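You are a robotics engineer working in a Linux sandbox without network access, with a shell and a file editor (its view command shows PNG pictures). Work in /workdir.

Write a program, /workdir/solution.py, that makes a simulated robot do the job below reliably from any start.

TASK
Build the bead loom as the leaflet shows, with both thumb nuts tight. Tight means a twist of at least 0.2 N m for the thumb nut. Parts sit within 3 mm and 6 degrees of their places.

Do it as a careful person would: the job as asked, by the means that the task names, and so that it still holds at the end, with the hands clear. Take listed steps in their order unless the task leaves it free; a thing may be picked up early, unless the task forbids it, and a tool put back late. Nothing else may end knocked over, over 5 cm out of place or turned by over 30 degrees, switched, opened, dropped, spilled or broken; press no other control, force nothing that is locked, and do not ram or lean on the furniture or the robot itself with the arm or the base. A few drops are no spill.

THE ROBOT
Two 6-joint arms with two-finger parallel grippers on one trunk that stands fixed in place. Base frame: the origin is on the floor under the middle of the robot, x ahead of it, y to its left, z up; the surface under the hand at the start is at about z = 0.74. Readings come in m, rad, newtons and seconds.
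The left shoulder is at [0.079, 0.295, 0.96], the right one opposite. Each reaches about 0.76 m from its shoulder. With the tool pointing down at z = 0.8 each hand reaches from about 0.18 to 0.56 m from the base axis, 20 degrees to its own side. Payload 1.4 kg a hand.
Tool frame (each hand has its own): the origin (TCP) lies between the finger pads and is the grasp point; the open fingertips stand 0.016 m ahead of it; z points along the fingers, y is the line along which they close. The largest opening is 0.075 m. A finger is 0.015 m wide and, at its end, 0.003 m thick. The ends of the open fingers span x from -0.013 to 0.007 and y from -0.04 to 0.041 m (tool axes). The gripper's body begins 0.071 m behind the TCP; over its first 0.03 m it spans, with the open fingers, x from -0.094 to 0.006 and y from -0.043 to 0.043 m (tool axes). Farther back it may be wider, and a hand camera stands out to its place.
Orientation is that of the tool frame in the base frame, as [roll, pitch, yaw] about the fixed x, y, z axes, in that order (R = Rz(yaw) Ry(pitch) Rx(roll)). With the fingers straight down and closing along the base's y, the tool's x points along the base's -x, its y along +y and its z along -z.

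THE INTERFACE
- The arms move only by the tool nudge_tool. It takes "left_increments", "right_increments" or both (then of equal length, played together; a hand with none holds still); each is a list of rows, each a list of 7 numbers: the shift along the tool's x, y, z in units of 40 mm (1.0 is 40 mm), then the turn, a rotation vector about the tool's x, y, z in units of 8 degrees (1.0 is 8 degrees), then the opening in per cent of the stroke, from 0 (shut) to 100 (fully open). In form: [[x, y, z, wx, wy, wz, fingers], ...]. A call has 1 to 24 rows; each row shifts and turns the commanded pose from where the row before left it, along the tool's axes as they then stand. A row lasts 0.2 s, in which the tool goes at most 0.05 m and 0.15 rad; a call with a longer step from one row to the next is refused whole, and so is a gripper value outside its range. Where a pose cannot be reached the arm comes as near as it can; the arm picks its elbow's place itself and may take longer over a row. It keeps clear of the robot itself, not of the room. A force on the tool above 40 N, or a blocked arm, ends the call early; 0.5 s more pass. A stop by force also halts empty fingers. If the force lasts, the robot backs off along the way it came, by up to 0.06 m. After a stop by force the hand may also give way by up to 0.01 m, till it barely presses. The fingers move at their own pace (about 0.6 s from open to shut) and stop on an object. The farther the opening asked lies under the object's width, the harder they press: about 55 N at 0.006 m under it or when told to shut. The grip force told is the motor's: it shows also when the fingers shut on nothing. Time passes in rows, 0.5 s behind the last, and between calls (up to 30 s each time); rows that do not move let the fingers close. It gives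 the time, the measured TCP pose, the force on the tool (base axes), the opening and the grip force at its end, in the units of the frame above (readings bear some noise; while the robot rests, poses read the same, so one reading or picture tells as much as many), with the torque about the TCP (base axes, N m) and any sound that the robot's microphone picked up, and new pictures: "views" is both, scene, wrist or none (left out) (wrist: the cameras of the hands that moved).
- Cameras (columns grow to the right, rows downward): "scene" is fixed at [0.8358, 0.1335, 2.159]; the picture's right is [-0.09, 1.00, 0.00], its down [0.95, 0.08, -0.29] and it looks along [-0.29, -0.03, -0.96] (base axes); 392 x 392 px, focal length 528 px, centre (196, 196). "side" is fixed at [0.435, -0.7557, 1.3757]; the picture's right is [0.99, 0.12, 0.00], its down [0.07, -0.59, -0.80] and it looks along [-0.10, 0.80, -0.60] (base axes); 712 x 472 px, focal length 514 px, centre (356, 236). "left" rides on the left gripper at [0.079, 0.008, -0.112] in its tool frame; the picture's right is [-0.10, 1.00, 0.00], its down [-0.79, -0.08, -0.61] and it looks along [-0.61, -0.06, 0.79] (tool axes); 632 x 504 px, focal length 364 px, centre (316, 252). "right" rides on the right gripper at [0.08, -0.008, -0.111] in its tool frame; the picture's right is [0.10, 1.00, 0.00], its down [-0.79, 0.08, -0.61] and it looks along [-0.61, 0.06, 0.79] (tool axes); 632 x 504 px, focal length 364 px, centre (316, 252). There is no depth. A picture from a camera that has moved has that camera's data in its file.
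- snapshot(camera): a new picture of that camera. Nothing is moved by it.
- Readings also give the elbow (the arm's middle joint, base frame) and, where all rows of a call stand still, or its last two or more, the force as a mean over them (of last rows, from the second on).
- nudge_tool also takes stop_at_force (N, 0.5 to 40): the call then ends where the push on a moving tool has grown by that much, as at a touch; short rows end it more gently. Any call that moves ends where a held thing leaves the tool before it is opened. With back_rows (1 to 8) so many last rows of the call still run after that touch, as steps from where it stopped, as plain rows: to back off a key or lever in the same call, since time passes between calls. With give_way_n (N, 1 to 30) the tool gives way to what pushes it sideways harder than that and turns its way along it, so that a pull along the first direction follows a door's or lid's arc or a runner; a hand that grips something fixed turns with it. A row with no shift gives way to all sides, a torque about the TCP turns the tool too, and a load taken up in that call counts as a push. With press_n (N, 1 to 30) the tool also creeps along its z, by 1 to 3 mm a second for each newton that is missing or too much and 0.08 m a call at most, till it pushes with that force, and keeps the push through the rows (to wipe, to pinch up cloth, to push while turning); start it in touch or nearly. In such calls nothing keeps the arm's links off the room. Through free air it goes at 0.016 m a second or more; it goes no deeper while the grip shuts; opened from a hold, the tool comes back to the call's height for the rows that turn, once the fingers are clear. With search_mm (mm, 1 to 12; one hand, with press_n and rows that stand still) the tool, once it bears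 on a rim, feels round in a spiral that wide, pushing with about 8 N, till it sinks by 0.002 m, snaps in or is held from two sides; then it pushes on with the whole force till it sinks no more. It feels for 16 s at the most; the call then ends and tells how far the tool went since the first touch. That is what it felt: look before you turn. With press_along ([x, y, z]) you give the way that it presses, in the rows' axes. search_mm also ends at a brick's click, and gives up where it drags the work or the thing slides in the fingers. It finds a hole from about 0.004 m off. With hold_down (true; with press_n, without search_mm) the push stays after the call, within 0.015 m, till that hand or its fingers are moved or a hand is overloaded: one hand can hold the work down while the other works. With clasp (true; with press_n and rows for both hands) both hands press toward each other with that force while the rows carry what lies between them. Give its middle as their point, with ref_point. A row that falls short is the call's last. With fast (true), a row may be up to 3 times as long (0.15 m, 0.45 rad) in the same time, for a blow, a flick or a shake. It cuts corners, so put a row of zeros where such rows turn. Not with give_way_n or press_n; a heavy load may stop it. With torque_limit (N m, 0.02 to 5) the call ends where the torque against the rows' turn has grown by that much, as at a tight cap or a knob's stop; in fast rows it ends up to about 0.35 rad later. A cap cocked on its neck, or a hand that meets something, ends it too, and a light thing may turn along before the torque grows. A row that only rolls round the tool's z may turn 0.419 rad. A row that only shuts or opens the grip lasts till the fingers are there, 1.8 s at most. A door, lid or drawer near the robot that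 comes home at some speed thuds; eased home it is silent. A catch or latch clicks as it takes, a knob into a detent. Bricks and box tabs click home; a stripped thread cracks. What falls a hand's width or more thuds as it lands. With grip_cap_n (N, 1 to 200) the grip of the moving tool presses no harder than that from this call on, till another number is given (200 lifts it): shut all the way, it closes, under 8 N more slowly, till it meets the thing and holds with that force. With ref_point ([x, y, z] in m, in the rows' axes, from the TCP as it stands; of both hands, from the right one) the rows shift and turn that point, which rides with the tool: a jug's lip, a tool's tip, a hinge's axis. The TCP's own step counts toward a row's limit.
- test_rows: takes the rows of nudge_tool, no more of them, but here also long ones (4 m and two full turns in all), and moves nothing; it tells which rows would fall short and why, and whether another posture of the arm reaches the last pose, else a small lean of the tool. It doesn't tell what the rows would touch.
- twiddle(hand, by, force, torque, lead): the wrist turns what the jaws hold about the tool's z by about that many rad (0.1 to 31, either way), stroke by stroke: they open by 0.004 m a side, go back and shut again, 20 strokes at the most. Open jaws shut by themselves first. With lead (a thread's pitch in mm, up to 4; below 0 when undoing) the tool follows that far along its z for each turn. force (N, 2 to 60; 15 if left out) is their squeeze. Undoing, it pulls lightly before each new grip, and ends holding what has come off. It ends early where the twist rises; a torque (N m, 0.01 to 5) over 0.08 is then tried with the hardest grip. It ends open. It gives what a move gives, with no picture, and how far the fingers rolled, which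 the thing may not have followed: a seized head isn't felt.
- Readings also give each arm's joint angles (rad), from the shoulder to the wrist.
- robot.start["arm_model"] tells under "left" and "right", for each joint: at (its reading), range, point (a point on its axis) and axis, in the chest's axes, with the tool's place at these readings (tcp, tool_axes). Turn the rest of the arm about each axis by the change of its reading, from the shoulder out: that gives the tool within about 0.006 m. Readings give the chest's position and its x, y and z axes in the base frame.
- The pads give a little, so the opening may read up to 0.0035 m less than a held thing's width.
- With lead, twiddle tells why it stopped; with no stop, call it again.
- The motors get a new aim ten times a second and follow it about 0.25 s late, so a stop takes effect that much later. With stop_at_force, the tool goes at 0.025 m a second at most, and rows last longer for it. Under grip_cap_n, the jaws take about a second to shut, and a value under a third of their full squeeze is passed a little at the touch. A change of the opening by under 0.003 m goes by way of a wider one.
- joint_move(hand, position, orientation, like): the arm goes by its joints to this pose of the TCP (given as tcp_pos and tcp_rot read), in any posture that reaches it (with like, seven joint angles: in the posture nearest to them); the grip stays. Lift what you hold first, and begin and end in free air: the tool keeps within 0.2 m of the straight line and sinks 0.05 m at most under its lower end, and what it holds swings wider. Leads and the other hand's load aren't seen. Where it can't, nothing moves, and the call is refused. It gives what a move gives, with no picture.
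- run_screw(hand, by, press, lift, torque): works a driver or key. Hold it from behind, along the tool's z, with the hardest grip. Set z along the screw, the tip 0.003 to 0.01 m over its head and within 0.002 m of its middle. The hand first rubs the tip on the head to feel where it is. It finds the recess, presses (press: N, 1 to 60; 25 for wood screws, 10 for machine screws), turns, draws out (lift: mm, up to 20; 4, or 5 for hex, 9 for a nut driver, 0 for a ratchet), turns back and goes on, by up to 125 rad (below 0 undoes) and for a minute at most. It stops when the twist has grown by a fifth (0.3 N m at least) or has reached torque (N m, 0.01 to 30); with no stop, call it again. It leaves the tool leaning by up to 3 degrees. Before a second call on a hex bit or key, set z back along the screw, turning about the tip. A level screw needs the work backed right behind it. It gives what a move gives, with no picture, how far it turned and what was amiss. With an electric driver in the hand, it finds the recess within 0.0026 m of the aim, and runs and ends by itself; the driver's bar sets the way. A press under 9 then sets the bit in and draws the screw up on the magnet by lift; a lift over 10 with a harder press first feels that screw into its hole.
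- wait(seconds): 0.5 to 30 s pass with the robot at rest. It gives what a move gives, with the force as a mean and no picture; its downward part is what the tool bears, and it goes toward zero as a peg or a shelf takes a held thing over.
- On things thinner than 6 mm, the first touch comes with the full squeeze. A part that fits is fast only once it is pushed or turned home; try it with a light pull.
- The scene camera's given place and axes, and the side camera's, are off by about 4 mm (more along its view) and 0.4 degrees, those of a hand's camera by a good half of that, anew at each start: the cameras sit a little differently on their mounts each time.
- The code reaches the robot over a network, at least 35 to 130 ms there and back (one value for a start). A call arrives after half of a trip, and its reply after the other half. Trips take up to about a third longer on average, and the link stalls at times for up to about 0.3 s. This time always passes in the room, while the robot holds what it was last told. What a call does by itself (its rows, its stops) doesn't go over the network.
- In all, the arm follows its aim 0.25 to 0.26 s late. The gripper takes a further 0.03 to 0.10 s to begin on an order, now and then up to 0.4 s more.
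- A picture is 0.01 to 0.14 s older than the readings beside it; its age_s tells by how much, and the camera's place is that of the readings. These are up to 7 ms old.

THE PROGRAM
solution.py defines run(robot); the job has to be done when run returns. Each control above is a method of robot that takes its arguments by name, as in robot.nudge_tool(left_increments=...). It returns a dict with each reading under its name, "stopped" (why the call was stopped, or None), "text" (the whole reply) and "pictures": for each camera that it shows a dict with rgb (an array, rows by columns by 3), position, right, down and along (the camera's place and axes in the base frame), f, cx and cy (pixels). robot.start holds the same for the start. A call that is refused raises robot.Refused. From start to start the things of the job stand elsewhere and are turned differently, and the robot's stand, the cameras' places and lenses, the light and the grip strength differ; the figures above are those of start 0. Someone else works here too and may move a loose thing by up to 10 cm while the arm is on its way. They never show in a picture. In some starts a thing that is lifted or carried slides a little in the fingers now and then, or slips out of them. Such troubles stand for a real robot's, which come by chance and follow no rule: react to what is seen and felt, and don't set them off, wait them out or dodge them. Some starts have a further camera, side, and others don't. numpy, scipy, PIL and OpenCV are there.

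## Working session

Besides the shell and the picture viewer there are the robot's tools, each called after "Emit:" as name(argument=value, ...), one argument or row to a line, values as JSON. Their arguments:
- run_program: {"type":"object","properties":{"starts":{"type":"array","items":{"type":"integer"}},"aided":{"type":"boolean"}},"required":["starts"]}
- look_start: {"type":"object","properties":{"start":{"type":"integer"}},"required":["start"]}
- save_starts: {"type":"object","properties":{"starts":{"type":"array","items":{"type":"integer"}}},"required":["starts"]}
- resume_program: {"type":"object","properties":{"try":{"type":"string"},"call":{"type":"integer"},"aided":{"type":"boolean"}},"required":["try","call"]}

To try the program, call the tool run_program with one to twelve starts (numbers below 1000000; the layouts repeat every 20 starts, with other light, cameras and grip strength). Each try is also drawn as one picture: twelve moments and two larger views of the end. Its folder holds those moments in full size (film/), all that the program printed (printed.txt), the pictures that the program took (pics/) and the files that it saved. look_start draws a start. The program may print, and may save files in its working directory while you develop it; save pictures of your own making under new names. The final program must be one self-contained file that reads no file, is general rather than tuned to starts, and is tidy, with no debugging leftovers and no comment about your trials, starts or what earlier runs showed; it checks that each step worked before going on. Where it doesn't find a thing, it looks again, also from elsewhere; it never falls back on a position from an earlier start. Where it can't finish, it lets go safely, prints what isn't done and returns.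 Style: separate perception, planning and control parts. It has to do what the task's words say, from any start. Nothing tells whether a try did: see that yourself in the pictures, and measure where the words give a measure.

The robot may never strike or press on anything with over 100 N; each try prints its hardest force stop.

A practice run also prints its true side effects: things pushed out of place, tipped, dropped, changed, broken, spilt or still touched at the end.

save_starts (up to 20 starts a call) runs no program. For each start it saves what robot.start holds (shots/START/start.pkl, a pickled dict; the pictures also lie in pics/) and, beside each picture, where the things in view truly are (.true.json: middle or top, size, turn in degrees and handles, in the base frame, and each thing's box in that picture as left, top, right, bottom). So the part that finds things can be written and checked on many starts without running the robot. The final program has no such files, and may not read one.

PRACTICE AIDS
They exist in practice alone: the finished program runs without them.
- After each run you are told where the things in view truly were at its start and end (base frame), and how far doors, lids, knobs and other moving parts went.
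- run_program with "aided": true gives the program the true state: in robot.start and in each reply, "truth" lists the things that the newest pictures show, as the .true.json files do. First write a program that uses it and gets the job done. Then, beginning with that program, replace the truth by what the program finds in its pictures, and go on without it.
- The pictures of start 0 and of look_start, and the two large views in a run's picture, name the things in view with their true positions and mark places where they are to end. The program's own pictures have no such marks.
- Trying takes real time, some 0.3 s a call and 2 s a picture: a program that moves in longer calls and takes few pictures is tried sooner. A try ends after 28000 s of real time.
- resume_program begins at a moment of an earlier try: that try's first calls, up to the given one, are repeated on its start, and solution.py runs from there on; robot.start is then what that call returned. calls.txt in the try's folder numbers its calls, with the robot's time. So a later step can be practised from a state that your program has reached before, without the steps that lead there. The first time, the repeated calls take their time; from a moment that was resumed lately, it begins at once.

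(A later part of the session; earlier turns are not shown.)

```bash
cd /workdir; python - <<'E'
import pickle,re
o=pickle.load(open('runs/016_start12/probe.pkl','rb'))
print(o[0][4][:500]); print(o[-1][4][:300])
for i in range(0,len(o),4):
    print(o[i][:2],[[(m[0],m[1][-12:],m[2]) for m in re.findall(r"row (\d): ([^;]*); short by ([\d.]+)",x[4])] for x in o[i:i+4]])
E
```

```text
left hand would fall short: row 2 (row 2: the arm would meet the robot's body; short by 0.004 m and 0.0 rad; no clear posture reaches the last pose from here; it does with the tool turned by [-0.192, 0.192, 0.0] rad about the base axes)
every row is in reach
(200, 0) [[('2', "robot's body", '0.004')], [('2', "robot's body", '0.053')], [('2', "robot's body", '0.126')], [('1', 'he shoulder)', '0.048')]]
(230, 0) [[('2', "robot's body", '0.004')], [('2', "robot's body", '0.053')], [], [('1', 'he shoulder)', '0.046')]]
(260, 0) [[('1', 'he shoulder)', '0.034')], [('2', "robot's body", '0.053')], [], [('1', 'he shoulder)', '0.055')]]
(290, 0) [[('1', 'he shoulder)', '0.097')], [('2', "robot's body", '0.052')], [], [('1', 'he shoulder)', '0.062')]]
(200, 150) [[('2', "robot's body", '0.006')], [('2', "robot's body", '0.054')], [('2', "robot's body", '0.126')], [('1', 'he shoulder)', '0.012')]]
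(230, 150) [[('2', "robot's body", '0.006')], [('2', "robot's body", '0.054')], [], [('2', "robot's body", '0.016')]]
(260, 150) [[], [('2', "robot's body", '0.053')], [], []]
(290, 150) [[], [('2', "robot's body", '0.051')], [], []]
(200, 300) [[('2', "robot's body", '0.169')], [('2', "robot's body", '0.225')], [('2', "robot's body", '0.126')], [('2', "robot's body", '0.127')]]
(230, 300) [[('2', "robot's body", '0.103')], [('2', "robot's body", '0.212')], [], [('2', "robot's body", '0.016')]]
(260, 300) [[], [('2', "robot's body", '0.181')], [], []]
(290, 300) [[], [('2', "robot's body", '0.051')], [], []]
(200, 450) [[], [('2', "robot's body", '0.044')], [('1', 'he shoulder)', '0.037')], [('2', "robot's body", '0.019')]]
(230, 450) [[], [], [('1', 'he shoulder)', '0.014')], [('2', "robot's body", '0.016')]]
(260, 450) [[], [], [], []]
(290, 450) [[], [], [], []]
(200, 560) [[], [], [('1', 'he shoulder)', '0.057')], []]
(230, 560) [[], [], [('1', 'he shoulder)', '0.049')], []]
(260, 560) [[], [], [('1', 'he shoulder)', '0.048')], []]
(290, 560) [[('1', 'he shoulder)', '0.024')], [], [('1', 'he shoulder)', '0.047')], []]
```

```bash
cd /workdir; ls; ls src dev runs | head -120; wc -l src/*.py dev/*.py
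```

```text
__pycache__
dev
mont.py
pics
runs
shots
solution.py
src
start0
view
dev:
__pycache__
ba.pkl
ba.py
build.py
collect.py
harness.py
kin.py
kin0.py
lg.py
loom.py
m.py
models.py
off.py
survey.pkl
t1.py
t10.py
t11.py
t12.py
t13.py
t14.py
t2.py
t3.py
t4.py
t5.py
t6.py
t7.py
t8.py
t9.py
vis.py
vz.py

runs:
002_start0
003_start0
004_start0
004_start12
004_start17
004_start6
005_start17
005_start4
006_start3
006_start7
006_start8
007_start7
007_start8
008_start7
008_start8
009_start7
010_start0
010_start1
010_start10
010_start13
010_start15
010_start18
010_start19
010_start2
010_start3
010_start9
011_start10
011_start18
011_start9
012_start10
013_start10
014_start10
015_start0
015_start12
015_start14
015_start16
015_start4
015_start7
016_start12

src:
p0_geometry.py
p1_shapes.py
p2_estimate.py
p3_view.py
p4_world.py
p6_plan.py
p7_arm.py
p8_job.py
   136 src/p0_geometry.py
   216 src/p1_shapes.py
   136 src/p2_estimate.py
   138 src/p3_view.py
   126 src/p4_world.py
   177 src/p6_plan.py
   103 src/p7_arm.py
   169 src/p8_job.py
   103 dev/ba.py
     3 dev/build.py
    24 dev/collect.py
    97 dev/harness.py
    74 dev/kin.py
    39 dev/kin0.py
     8 dev/lg.py
  1201 dev/loom.py
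    13 dev/m.py
    63 dev/models.py
     4 dev/off.py
    14 dev/t1.py
    10 dev/t10.py
    13 dev/t11.py
     7 dev/t12.py
     4 dev/t13.py
    27 dev/t14.py
    12 dev/t2.py
    30 dev/t3.py
    23 dev/t4.py
    12 dev/t5.py
    16 dev/t6.py
    10 dev/t7.py
    27 dev/t8.py
    14 dev/t9.py
   118 dev/vis.py
    17 dev/vz.py
  3184 total
```

```bash
cd /workdir; cat src/p0*.py src/p1*.py
```

```text
"""Builds the bead loom of the leaflet with two soft arms, guided by their hand cameras.

Lengths are in millimetres and angles in radians, unless degrees are named. A pose is a 4 x 4
matrix; a twist is a shift followed by a rotation vector.
"""
import itertools
from collections import namedtuple
from dataclasses import dataclass, field

import cv2
import numpy as np
from scipy.linalg import block_diag
from scipy.spatial import ConvexHull
from scipy.spatial.transform import Rotation

# ==================================================================================================
# Geometry and kinematics
# ==================================================================================================

DEG = np.pi / 180
X, Y, Z = np.eye(3)
SAME = np.eye(4)
DOWN = np.diag([-1.0, 1, -1, 1])
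TABLE = 740.0
SIDES = {"left": 1, "right": -1}
JOINT_LOW = np.array([-2.583, -1.535, 0.035, -1.535, 0.035, -2.059])
JOINT_HIGH = np.array([3.019, 2.059, 3.054, 1.535, 3.106, 2.059])
UPPER_ARM, FOREARM, WRIST, FLANGE = 264.0, (245.0, 60.0), 74.0, np.array([44.0, 0, 166.3])
FULL_OPENING = 75.0


def pose_of(rotation, position):
    pose = np.eye(4)
    pose[:3, :3], pose[:3, 3] = rotation, position
    return pose


def shift(x=0.0, y=0.0, z=0.0):
    return pose_of(np.eye(3), (x, y, z))


def turn(axis, angle):
    return pose_of(cv2.Rodrigues(axis * float(angle))[0], 0)


def inverse(pose):
    return pose_of(pose[:3, :3].T, -pose[:3, 3] @ pose[:3, :3])


def from_twist(twist):
    return pose_of(cv2.Rodrigues(np.array(twist[3:], float))[0], twist[:3])


def to_twist(pose):
    return np.r_[pose[:3, 3], Rotation.from_matrix(pose[:3, :3]).as_rotvec()]


def adjoint(pose):
    """The matrix that expresses a twist of the pose's own frame in the outer frame."""
    rotation, (x, y, z) = pose[:3, :3], pose[:3, 3]
    result = np.zeros((6, 6))
    result[:3, :3] = result[3:, 3:] = rotation
    result[:3, 3:] = np.array([[0, -z, y], [z, 0, -x], [-y, x, 0]]) @ rotation
    return result


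def carry(pose, points):
    return np.asarray(points, float) @ pose[:3, :3].T + pose[:3, 3]


def norm(vectors):
    return np.linalg.norm(vectors, axis=-1)


def unit(vectors):
    return vectors / np.maximum(norm(vectors), 1e-9)[..., None]


def spread(*sigmas):
    """The covariance of a twist with these deviations, in millimetres and degrees."""
    return np.diag((np.array(sigmas) * [1, 1, 1, DEG, DEG, DEG]) ** 2)


def aim(heading, tilt):
    """The tool pointing down, with its camera behind it and its tips tilted ahead (degrees)."""
    return turn(Z, heading * DEG) @ turn(Y, -tilt * DEG) @ DOWN


def shoulder(side):
    return np.array([60.0, 300.0 * side, 960.0])


def link_poses(side, q):
    """The frames of the six links and of the tool."""
    steps = [shift(*shoulder(side)) @ turn(Z, -side * q[0]),
             shift(20) @ turn(Y, q[1]),
             shift(z=UPPER_ARM) @ turn(Y, q[2] - np.pi / 2),
             shift(FOREARM[0], 0, FOREARM[1]) @ turn(Y, q[3] - np.pi / 2),
             shift(z=-WRIST) @ turn(X, side * (q[4] - np.pi / 2)),
             turn(Z, side * q[5]),
             DOWN @ shift(*FLANGE)]
    return list(itertools.accumulate(steps, np.matmul))


def tool_pose(side, q):
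    return link_poses(side, q)[-1]


def joint_twists(side, links):
    """One column a joint: the twist of the tool about the base origin for a unit turn."""
    axes = [-side * Z, Y, Y, Y, side * X, side * Z]
    return np.array([adjoint(link)[:, 3:] @ axis for link, axis in zip(links, axes)]).T


def joint_angles(side, tools):
    """The joint angles for one tool pose or a stack of them; NaN where the arm is too short."""
    rotation = tools[..., :3, :3]
    wrist = tools[..., :3, 3] - rotation @ FLANGE - shoulder(side)
    swing = np.arctan2(wrist[..., 1], wrist[..., 0])
    cos, sin = np.cos(swing)[..., None], np.sin(swing)[..., None]
    x, y, z = np.moveaxis(rotation @ DOWN[:3, :3], -2, 0)
    x, y = cos * x + sin * y, cos * y - sin * x
    pitch = np.arctan2(x[..., 2], z[..., 2])
    lean = np.arcsin(np.clip(-y[..., 2], -1, 1))
    roll = np.arctan2(y[..., 0], y[..., 1])
    out = norm(wrist[..., :2]) - 20 + WRIST * np.sin(pitch)
    up = wrist[..., 2] + WRIST * np.cos(pitch)
    forearm = np.hypot(*FOREARM)
    bend = (out ** 2 + up ** 2 - UPPER_ARM ** 2 - forearm ** 2) / (2 * UPPER_ARM * forearm)
    bend = np.arccos(np.where(np.abs(bend) <= 1, bend, np.nan))
    lift = np.arctan2(out, up) - np.arctan2(forearm * np.sin(bend), UPPER_ARM + forearm * np.cos(bend))
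    elbow = bend + np.arctan2(FOREARM[1], FOREARM[0])
    return np.stack([-side * swing, lift, elbow, pitch + np.pi - lift - elbow,
                     np.pi / 2 + side * lean, side * roll], axis=-1)


# ==================================================================================================
# Shapes of the parts and of the gripper
# ==================================================================================================

class Shape:
    """A model made of edge samples, of rods with view-dependent outlines and of convex solids."""

    def __init__(self, step=3.0, margin=-0.4):
        self.step, self.margin = step, margin
        self.edges = np.zeros((0, 4, 3))  # point, tangent and the normals of both faces
        self.rods = np.zeros((0, 7))      # point on the axis, axis and radius
        self.corners, self.planes = [], []

    def fractions(self, length, least=0):
        count = max(least, int(length / self.step + 0.3))
        return (np.arange(count) + 0.5) / max(count, 1)

    def edge(self, start, end, normal, other_normal):
        start, line = np.array(start, float), np.subtract(end, start)
        new = [[start + line * f, unit(line), normal, other_normal] for f in self.fractions(norm(line))]
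        self.edges = np.concatenate([self.edges, np.reshape(new, (-1, 4, 3))])

    def solid(self, corners):
        planes = np.unique(ConvexHull(corners).equations.round(4), axis=0)
        self.corners.append(np.array(corners, float))
        self.planes.append(planes - [0, 0, 0, self.margin])

    def block(self, *spans, frame=SAME):
        self.solid(carry(frame, list(itertools.product(*spans))))

    def prism(self, outline, levels, frame=SAME):
        """The edges of an anticlockwise outline drawn from one level to another, or only on top."""
        outline = np.array(outline, float)
        sides = unit(np.roll(outline, -1, 0) - outline)
        normals = np.c_[sides[:, 1], -sides[:, 0], 0 * sides[:, 0]] @ frame[:3, :3].T
        rings = [carry(frame, np.c_[outline, np.full(len(outline), level)]) for level in levels]
        for i, normal in enumerate(normals):
            for ring, way in zip(rings[::-1], (1, -1)):
                self.edge(ring[i], ring[(i + 1) % len(ring)], normal, way * frame[:3, 2])
            self.edge(rings[0][i], rings[-1][i], normals[i - 1], normal)

    def box(self, xs, ys, zs):
        self.prism(rectangle(xs, ys), zs)
        self.block(xs, ys, zs)

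    def lathe(self, profile, rings, frame=SAME):
        """A (radius, height) profile turned about z, with edges at the listed profile points."""
        profile, axis = np.array(profile, float), frame[:3, 2]
        sides = np.diff(profile, axis=0)
        normals = unit(np.c_[sides[:, 1], -sides[:, 0]])
        for i in rings:
            for angle in 2 * np.pi * self.fractions(2 * np.pi * profile[i, 0], 10):
                plane = np.array([frame[:3, :2] @ [np.cos(angle), np.sin(angle)], axis])
                new = [frame[:3, 3] + profile[i] @ plane, np.cross(axis, plane[0]), *normals[i - 1:i + 1] @ plane]
                self.edges = np.concatenate([self.edges, [new]])
        for (radius, low), (flare, length) in zip(profile, sides):
            if flare == 0 and length > 0:
                new = [np.r_[carry(frame, Z * (low + length * f)), axis, radius] for f in self.fractions(length)]
                self.rods = np.concatenate([self.rods, np.reshape(new, (-1, 7))])
                self.solid(carry(frame, [(*p, z) for p in circle(radius, 12) for z in (low, low + length)]))

    def seen_from(self, eye):
        """Points, tangents and outward directions (zero off the outline) of the edges facing the eye."""
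        points, tangents, first, second = self.edges.transpose(1, 0, 2)
        sight = unit(eye - points)
        facing = np.array([(sight * first).sum(1), (sight * second).sum(1)])
        outward, shown = (first + second) * (facing.min(0) < 0)[:, None], facing.max(0) > 0.03
        centres, axes, radii = self.rods[:, :3], self.rods[:, 3:6], self.rods[:, 6:]
        sight = eye - centres
        sight -= axes * (sight * axes).sum(1)[:, None]
        near = np.minimum(radii / np.maximum(norm(sight), 1e-6)[:, None], 1)
        flanks = [unit(sight) * near + way * np.cross(axes, unit(sight)) * np.sqrt(1 - near ** 2) for way in (1, -1)]
        return (np.vstack([points[shown]] + [centres + radii * flank for flank in flanks]),
                np.vstack([tangents[shown], axes, axes]), np.vstack([outward[shown]] + flanks))


def rectangle(xs, ys):
    return [(xs[0], ys[0]), (xs[1], ys[0]), (xs[1], ys[1]), (xs[0], ys[1])]


def circle(radius, count):
    return [(radius * np.cos(a), radius * np.sin(a)) for a in np.arange(count) * 2 * np.pi / count]


def about(middle, half):
    return middle - half, middle + half


ALONG_X = turn(Y, np.pi / 2)
MORTISE_X, MORTISE_Y, STUD_X, PEG_X = 125.1, 45.0, 82.0, 24.0
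BASE_TOP, STUD_TOP, PEG_TOP = 16.4, 51.2, 47.6
TAIL, TENON, BAR_HEIGHT, NUT_HEIGHT = 12.0, 13.0, 9.3, 13.0


def base_shape():
    shape = Shape(4.0)
    shape.box(about(0, 175), about(0, 63.85), (0, BASE_TOP))
    shape.step = 2.5
    for end in (1, -1):
        for row in (1, -1):
            shape.prism(rectangle(about(end * MORTISE_X, 20.45), about(row * MORTISE_Y, 6.4))[::-1], [BASE_TOP])
        shape.lathe([(2.9, BASE_TOP), (2.9, STUD_TOP - 1), (1.9, STUD_TOP), (0, STUD_TOP)], [2], shift(end * STUD_X))
        shape.lathe([(3.4, BASE_TOP), (3.4, PEG_TOP - 1.5), (1.9, PEG_TOP), (0, PEG_TOP)], [2], shift(end * PEG_X))
    return shape


def cheek_shape():
    """The origin lies on the shoulder over the middle of the tenon; the tail points along -x."""
    def notch(middle, half, floor, top):
        return [(middle + half + 2, top), (middle + half, top - 2), (middle + half, floor),
                (middle - half, floor), (middle - half, top - 2), (middle - half - 2, top)]

    shape = Shape(2.5)
    outline = [(-57.9, 0), (-20, 0), (-20, -TENON), (20, -TENON), (20, 0), (39.9, 0), (39.9, 47.85),
               *notch(21.1, 4.3, 29.9, 47.85), (-0.1, 47.85), (-0.1, 71.9), *notch(-15, 3.3, 58, 71.9),
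               (-29.9, 71.9), (-29.9, 11.8), (-57.9, 11.8)]
    shape.prism(outline, about(0, 5.9), turn(X, np.pi / 2))
    for xs, zs in [((-58, 40), (0, 12)), ((-20, 20), (-TENON, 12)), ((-30, 40), (0, 30)), ((-30, 0), (0, 58)),
                   ((-30, -18.3), (0, 72)), ((-11.7, 0), (0, 72)), ((-30, 16.8), (0, 48)), ((25.4, 40), (0, 48))]:
        shape.block(xs, about(0, 5.9), zs)
    return shape


def stand_shape():
    shape = Shape()
    shape.box(about(0, 39.9), about(0, 44.9), (0, 15.1))
    return shape


def rest_shape():
    shape = Shape(4.0)
    shape.box(about(0, 41.15), about(0, 47.9), (0, 4.2))
    for end in (1, -1):
        shape.box(about(end * 45.1, 4), about(0, 47.9), (0, 22.2))
    return shape


def roller_shape():
    shape = Shape()
    half = [(11, 37.3), (3.8, 37.3), (3.8, 52.7), (9.8, 52.7), (9.8, 62.1), (0, 62.1)]
    shape.lathe([(r, -z) for r, z in half[::-1]] + half, [1, 2, 5, 6, 9, 10], ALONG_X)
    return shape


def reed_shape():
    shape = Shape(2.5)
    half = [(5.7, 37.2), (2.8, 37.2), (2.8, 54.5), (0, 54.5)]
    shape.lathe([(r, -z) for r, z in half[::-1]] + half, [1, 3, 4, 6], ALONG_X)
    return shape


def bar_shape():
    shape = Shape(2.5)
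    shape.box(about(0, 50.9), about(0, 10.95), (0, BAR_HEIGHT))
    shape.lathe([(10, BAR_HEIGHT), (3.4, BAR_HEIGHT), (3.4, 0)], [1])
    return shape


def nut_shape():
    shape = Shape(1.8)
    shape.lathe([(0, 0), (7, 0), (7, 4.2), (12.85, 4.2), (12.85, NUT_HEIGHT), (3.3, NUT_HEIGHT), (3.3, 0)], [3, 4, 5])
    return shape


def spool_shape():
    shape = Shape(2.0)
    shape.lathe([(0, 0), (16.95, 0), (16.95, 2.6), (16.2, 2.6), (16.2, 32.8), (16.95, 32.8), (16.95, 35.4),
                 (4, 35.4), (4, 0)], [1, 5, 6, 7])
    return shape


LEAFLET_BOARD = shift(z=13) @ turn(Y, -60 * DEG)


def leaflet_shape():
    """The origin lies on the table under the middle of the lower edge; the board leans toward +x."""
    shape = Shape(10.0)
    shape.prism(rectangle((0, 297), about(0, 209)), [0], LEAFLET_BOARD)
    for low in np.arange(-13, 297, 31):
        shape.block((low, low + 31), about(0, 210), (-6, 0), frame=LEAFLET_BOARD)
    return shape


# Sections of a finger along the tool's z: z, its lowest x and its thickness.
FINGER = np.array([(16, -6, 3), (0, -19.5, 5.2), (-10, -28.5, 7.5), (-21, -38.5, 11.5), (-52, -67, 25), (-70, -83, 27)])
FINGER_BACK = 7.0
PALM = ((-96, 10), about(0, 52), (-120, -60))
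CAMERA_BOX = ((10, 106), about(0, 22), (-140, -103))


def finger_shape(side):
    """A finger with its pad in the plane y = 0, a little enlarged, as something that hides others."""
    shape = Shape(margin=1.5)
    for pair in zip(FINGER, FINGER[1:]):
        shape.solid([(x, side * y, z) for z, low, thick in pair for x in (low, FINGER_BACK) for y in (0, thick)])
    return shape


def palm_shape():
    shape = Shape(margin=1.5)
    shape.block(*PALM)
    return shape


def open_jaws_shape():
    """The outline of the open fingertips as the hand's camera sees it."""
    shape = Shape(1.5)
    outline = [(-27.5, 1.0, -8), (-11, 0.3, 8.5), (-5.5, 0.3, 14.5), (6.5, 0.3, 14.5), (6.5, 2.7, 14.3),
               (6, 5.2, 0), (6, 7.5, -10), (6, 11.5, -21)]
    for side in (1, -1):
        points = (np.array(outline) + [0, FULL_OPENING / 2, 0]) * [1, side, 1]
        for start, end in zip(points, points[1:]):
            shape.edge(start, end, X, X)
    return shape
```

```bash
cd /workdir; cat src/p2*.py src/p3*.py
```

```text
# ==================================================================================================
# Perception: one Kalman filter over the arms' errors, the cameras and the parts
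# ==================================================================================================

class Filter:
    """The joint covariance of the error terms of all frames."""

    def __init__(self):
        self.frames, self.cov = [], np.zeros((0, 0))

    def add(self, frame, cov):
        self.frames.append(frame)
        self.cov = block_diag(self.cov, cov)
        return slice(len(self.cov) - len(cov), len(self.cov))

    def loosen(self, frame, cov, keep=1.0):
        """Keeps a share of what is known of the frame's own terms and adds this uncertainty."""
        self.cov[frame.slot] *= keep
        self.cov[:, frame.slot] *= keep
        self.cov[frame.slot, frame.slot] += cov

    def update(self, jacobian, information, pull):
        link = self.cov @ jacobian.T
        gain = link @ np.linalg.inv(np.eye(6) + information @ jacobian @ link)
        self.cov -= gain @ information @ link.T
        self.cov = (self.cov + self.cov.T) / 2
        step = gain @ pull
        for frame in self.frames:
            frame.correct(step[frame.slot])


class Frame:
    """A pose relative to a parent frame (None is the robot's base), with a twist as its error."""

    def __init__(self, estimates, parent, local, cov):
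        self.filter, self.parent, self.local = estimates, parent, local
        self.slot = estimates.add(self, cov)

    @property
    def pose(self):
        return self.parent.pose @ self.local if self.parent else self.local

    def jacobian(self):
        """The frame's twist about the base origin for each error term of the filter."""
        result = self.parent.jacobian() if self.parent else np.zeros((6, len(self.filter.cov)))
        result[:, self.slot] += self.own_jacobian()
        return result

    def own_jacobian(self):
        return adjoint(self.pose)

    def correct(self, step):
        self.local = self.local @ from_twist(step)


class Linkage(Frame):
    """An arm's joints, which differ from their readings by offset, sag under weight and backlash."""

    MASSES = [(1, (0, 0, 132), 1.2), (2, (120, 0, 50), 0.9), (3, (20, 0, -50), 0.45), (4, (0, 0, -30), 0.4),
              (5, (0, 0, -90), 0.7)]

    def __init__(self, estimates, side):
        mount = Frame(estimates, None, SAME, spread(5, 5, 3, 0.1, 0.1, 0.5))
        sigmas = np.r_[[30] * 6, 0, 1, 2.5, 6, 6, 0, [2.5] * 6] / 1000
        super().__init__(estimates, mount, SAME, np.diag(sigmas ** 2))
        self.side = side
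        self.terms = np.r_[[0] * 6, 0, 1.3, 3, 7, 7, 0, -2.5, [0] * 5] / 1000
        self.read(np.zeros(6), np.zeros(6))

    def features(self, q, drive):
        links = link_poses(self.side, q)
        twists, torque = joint_twists(self.side, links), np.zeros(6)
        for link, centre, mass in self.MASSES:
            weight = -9.81e-3 * mass * Z
            torque[:link + 1] += (np.r_[weight, np.cross(carry(links[link], centre), weight)] @ twists)[:link + 1]
        return np.hstack([np.eye(6), np.diag(torque), np.diag(drive)])

    def read(self, readings, drive):
        """Takes the motors' angles and the way, from -1 to 1, in which each one is driven."""
        self.readings, self.drive = readings, drive
        self.effects = self.features(readings, drive)
        self.correct(0)

    def correct(self, step):
        self.terms = self.terms + step
        self.links = link_poses(self.side, self.readings + self.effects @ self.terms)
        self.local = self.links[-1]

    def own_jacobian(self):
        return adjoint(self.parent.pose) @ joint_twists(self.side, self.links) @ self.effects

    def true_angles(self, tools):
        return joint_angles(self.side, inverse(self.parent.pose) @ tools)

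    def readings_at(self, tool, drive=np.zeros(6)):
        q = self.true_angles(tool)
        return q - self.features(q - self.terms[:6], drive) @ self.terms if np.isfinite(q).all() else q


class Hand(Frame):
    """The true tool frame: the linkage's, plus a small error that changes as the arm moves."""

    WANDER = spread(0.7, 0.7, 0.7, 0.2, 0.2, 0.2)
    FINGERS, PALM, JAWS = {side: finger_shape(side) for side in (1, -1)}, palm_shape(), open_jaws_shape()

    def __init__(self, estimates, name):
        side = SIDES[name]
        super().__init__(estimates, Linkage(estimates, side), SAME, self.WANDER)
        mount = shift(79.5, 7.9 * side, -111.4) @ turn(Z, (90 + 5.6 * side) * DEG) @ turn(X, -37.74 * DEG)
        self.camera = Frame(estimates, self, mount, spread(2.5, 2.5, 3.5, 0.3, 0.3, 0.3))
        self.name, self.side, self.width = name, side, FULL_OPENING

    def read(self, readings, drive, width):
        keep = 0.9 * np.exp(-norm(readings - self.parent.readings) / 0.4)
        self.local = from_twist(keep * to_twist(self.local))
        self.filter.loosen(self, self.WANDER * (1 - keep ** 2), keep)
        self.parent.read(readings, drive)
        self.width = width

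    def readings_at(self, tool, drive=np.zeros(6)):
        """The motor angles at which the tool truly has this pose."""
        return self.parent.readings_at(tool @ inverse(self.local), drive)

    def pose_at(self, readings):
        """The pose that the tool truly has at these motor angles."""
        linkage = self.parent
        q = readings + linkage.features(readings, np.zeros(6)) @ linkage.terms
        return linkage.parent.pose @ tool_pose(self.side, q) @ self.local

    def parts(self):
        """The gripper's shapes with their poses."""
        pose = self.pose
        fingers = [(shape, pose @ shift(y=side * self.width / 2)) for side, shape in self.FINGERS.items()]
        return fingers + [(self.PALM, pose)]


Samples = namedtuple("Samples", "pixels normals outline motion")
Match = namedtuple("Match", "score count twist information pull")


class View:
    """One picture, in which shapes are fitted to edges."""

    STRONG = 14.0

    def __init__(self, picture, camera):
        self.camera, self.focal = camera, picture["f"]
        self.centre = np.array([picture["cx"], picture["cy"]]) - 0.5
        self.image = cv2.GaussianBlur(picture["rgb"].astype(np.float32), (0, 0), 0.6)
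        self.size = np.array(self.image.shape[1::-1])
        self.directions = self.edge_directions()
        self.random = np.random.default_rng(0)

    def edge_directions(self):
        """Cosine and sine of twice the direction of the colour gradient, scaled by its strength."""
        dx, dy = (cv2.Sobel(self.image, -1, *order, scale=0.125) for order in ((1, 0), (0, 1)))
        xx, yy, xy = (np.einsum("ijk,ijk->ij", a, b) for a, b in ((dx, dx), (dy, dy), (dx, dy)))
        doubled = np.dstack([xx - yy, 2 * xy]) / (xx + yy + (self.STRONG / 2) ** 2)[..., None]
        return cv2.GaussianBlur(doubled, (0, 0), 1.5)

    def project(self, points):
        return points[..., :2] / np.maximum(points[..., 2:], 1.0) * self.focal + self.centre

    def inside(self, pixels, border=4):
        return ((pixels > border) & (pixels < self.size - 1 - border)).all(-1)

    @staticmethod
    def lookup(image, pixels, border=cv2.BORDER_REPLICATE):
        return cv2.remap(image, pixels.astype(np.float32), None, cv2.INTER_LINEAR, borderMode=border)

    @staticmethod
    def hidden(points, solids):
        """Tells for points in the camera's frame whether one of the convex solids is in the way."""
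        if not solids or not len(points):
            return np.zeros(len(points), bool)
        planes, starts = np.vstack(solids), np.cumsum([0] + [len(solid) for solid in solids[:-1]])
        slope = points @ planes[:, :3].T + 1e-9
        crossing = -planes[:, 3] / slope
        enters = np.maximum.reduceat(np.where(slope < 0, crossing, 0), starts, axis=1)
        leaves = np.minimum.reduceat(np.where(slope > 0, crossing, 1), starts, axis=1)
        return (np.maximum(enters, 0) < np.minimum(leaves, 1)).any(1)

    def samples(self, shape, pose, others):
        """The visible edge samples of a shape at a pose in the camera's frame."""
        own, tangents, outward = shape.seen_from(inverse(pose)[:3, 3])
        points, rotation = carry(pose, own), pose[:3, :3]
        pixels = self.project(points)
        along = self.project(points + tangents @ rotation.T) - pixels
        kept = np.flatnonzero(self.inside(pixels) & (norm(along) * points[:, 2] > 0.25 * self.focal))
        kept = kept[::max(1, int(2.0 * pose[2, 3] / (self.focal * shape.step)))]
        back = inverse(pose)
        kept = kept[~self.hidden(points[kept], others + [planes @ back for planes in shape.planes])]
        own, points, pixels = own[kept], points[kept], pixels[kept]
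        normals = unit(along[kept, ::-1] * [-1, 1])
        lens = np.zeros((len(kept), 2, 3))
        lens[:, :, :2], lens[:, :, 2] = np.eye(2), -points[:, :2] / points[:, 2:]
        lens = lens @ rotation * (self.focal / points[:, 2, None, None])
        outline = np.sign(np.einsum("ni,nij,nj->n", normals, lens, outward[kept]))
        return Samples(pixels, normals, outline, np.concatenate([lens, np.cross(own[:, None], lens)], axis=2))

    def edges_near(self, samples, radius):
        """Offsets along the normals, and weights, of the three strongest edges by each sample."""
        steps = np.arange(-radius - 1, radius + 1.1, 0.5)
        line = samples.pixels[:, None] + steps[:, None] * samples.normals[:, None]
        across = (samples.normals[:, ::-1] * [-1, 1])[:, None]
        profile = sum(self.lookup(self.image, line + k * across) for k in (-1.3, 0, 1.3)) / 3
        slope = norm(profile[:, 2:] - profile[:, :-2])
        before, here, after = slope[:, :-2], slope[:, 1:-1], slope[:, 2:]
        peaks = here * ((here > before) & (here >= after))
        best = np.argsort(-peaks, axis=1)[:, :3]
        before, here, after, peaks = (np.take_along_axis(a, best, 1) for a in (before, here, after, peaks))
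        fraction = np.clip(0.5 * (before - after) / np.minimum(before - 2 * here + after, -1e-6), -1, 1)
        return steps[2:-2][best] + 0.5 * fraction, np.clip((peaks - 2) / (self.STRONG - 2), 0, 1)

    def guesses(self, samples, prior, count=2):
        """Twists within the prior that lay the samples on edges of like direction, by random search."""
        values, axes = np.linalg.eigh(prior)
        root = axes * np.sqrt(np.maximum(values, 0))
        stride = 1 + len(samples.pixels) // 120
        pixels, normals, motion = samples.pixels[::stride], samples.normals[::stride], samples.motion[::stride] @ root
        doubled = np.c_[normals[:, 0] ** 2 - normals[:, 1] ** 2, 2 * normals.prod(1)]
        reach = np.sqrt((motion ** 2).sum((1, 2)).mean())
        if reach < 2:
            return [np.zeros(6)]

        def merit(draws):
            spots = pixels + (draws @ motion.reshape(-1, 6).T).reshape(len(draws), -1, 2)
            found = self.lookup(self.directions, spots, cv2.BORDER_CONSTANT)
            return found.reshape(len(draws), -1) @ doubled.ravel() / len(pixels) - 0.004 * (draws ** 2).sum(1)

        draws = self.random.normal(size=(int(np.clip(12 * reach ** 2, 300, 6000)), 6)) * 1.3
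        draws[0] = 0
        draws = draws[np.argsort(-merit(draws))[:12]]
        for scatter in (5, 3, 1.5):
            tries = draws[:, None] + self.random.normal(size=(len(draws), 60, 6)) * min(1, scatter / reach)
            tries[:, 0] = draws
            merits = merit(tries.reshape(-1, 6)).reshape(len(draws), -1)
            draws = tries[np.arange(len(draws)), merits.argmax(1)][np.argsort(-merits.max(1))]
        chosen = []
        for draw in draws:
            if all(norm(motion @ (draw - other)).mean() > 3 for other in chosen):
                chosen.append(draw)
        return [root @ draw for draw in chosen[:count]]

    def refine(self, shape, pose, others, prior, twist):
        """Pulls the shape onto the edges. A seventh term takes up outlines that look too wide or narrow."""
        prior, state = block_diag(prior, 0.3 ** 2), np.r_[twist, 0]
        for radius, widths in ((6, (2.5, 2.0, 1.5, 1.2)), (3, (1.2, 0.9, 0.9))):
            samples = self.samples(shape, pose @ from_twist(state[:6]), others)
            if len(samples.pixels) < 12:
                return None
            offsets, weights = self.edges_near(samples, radius)
            jacobian = np.c_[np.einsum("ni,nij->nj", samples.normals, samples.motion), samples.outline]
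            offsets += (jacobian[:, :6] @ state[:6])[:, None]
            for width in widths:
                likely = weights * np.exp(-0.5 * ((offsets - (jacobian @ state)[:, None]) / width) ** 2)
                rows, best = np.arange(len(likely)), likely.argmax(1)
                weight = likely[rows, best] / (likely.sum(1) + 0.05) * weights[rows, best] / width ** 2
                information = jacobian.T @ (jacobian * weight[:, None])
                pull = jacobian.T @ (weight * offsets[rows, best])
                state = prior @ np.linalg.solve(np.eye(7) + information @ prior, pull)
        share = information[:6, 6] / (information[6, 6] + 1 / prior[6, 6])
        return Match(likely.max(1).mean(), len(likely), state[:6],
                     information[:6, :6] - np.outer(share, information[6, :6]), pull[:6] - share * pull[6])

    def match(self, shape, pose, others, prior):
        """The best fit of a shape near a pose in the camera's frame, or None if too little of it shows."""
        samples = self.samples(shape, pose, others)
        if len(samples.pixels) < 12:
            return None
        matches = [self.refine(shape, pose, others, prior, twist) for twist in self.guesses(samples, prior)]
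        return max(filter(None, matches), key=lambda match: match.score, default=None)
```

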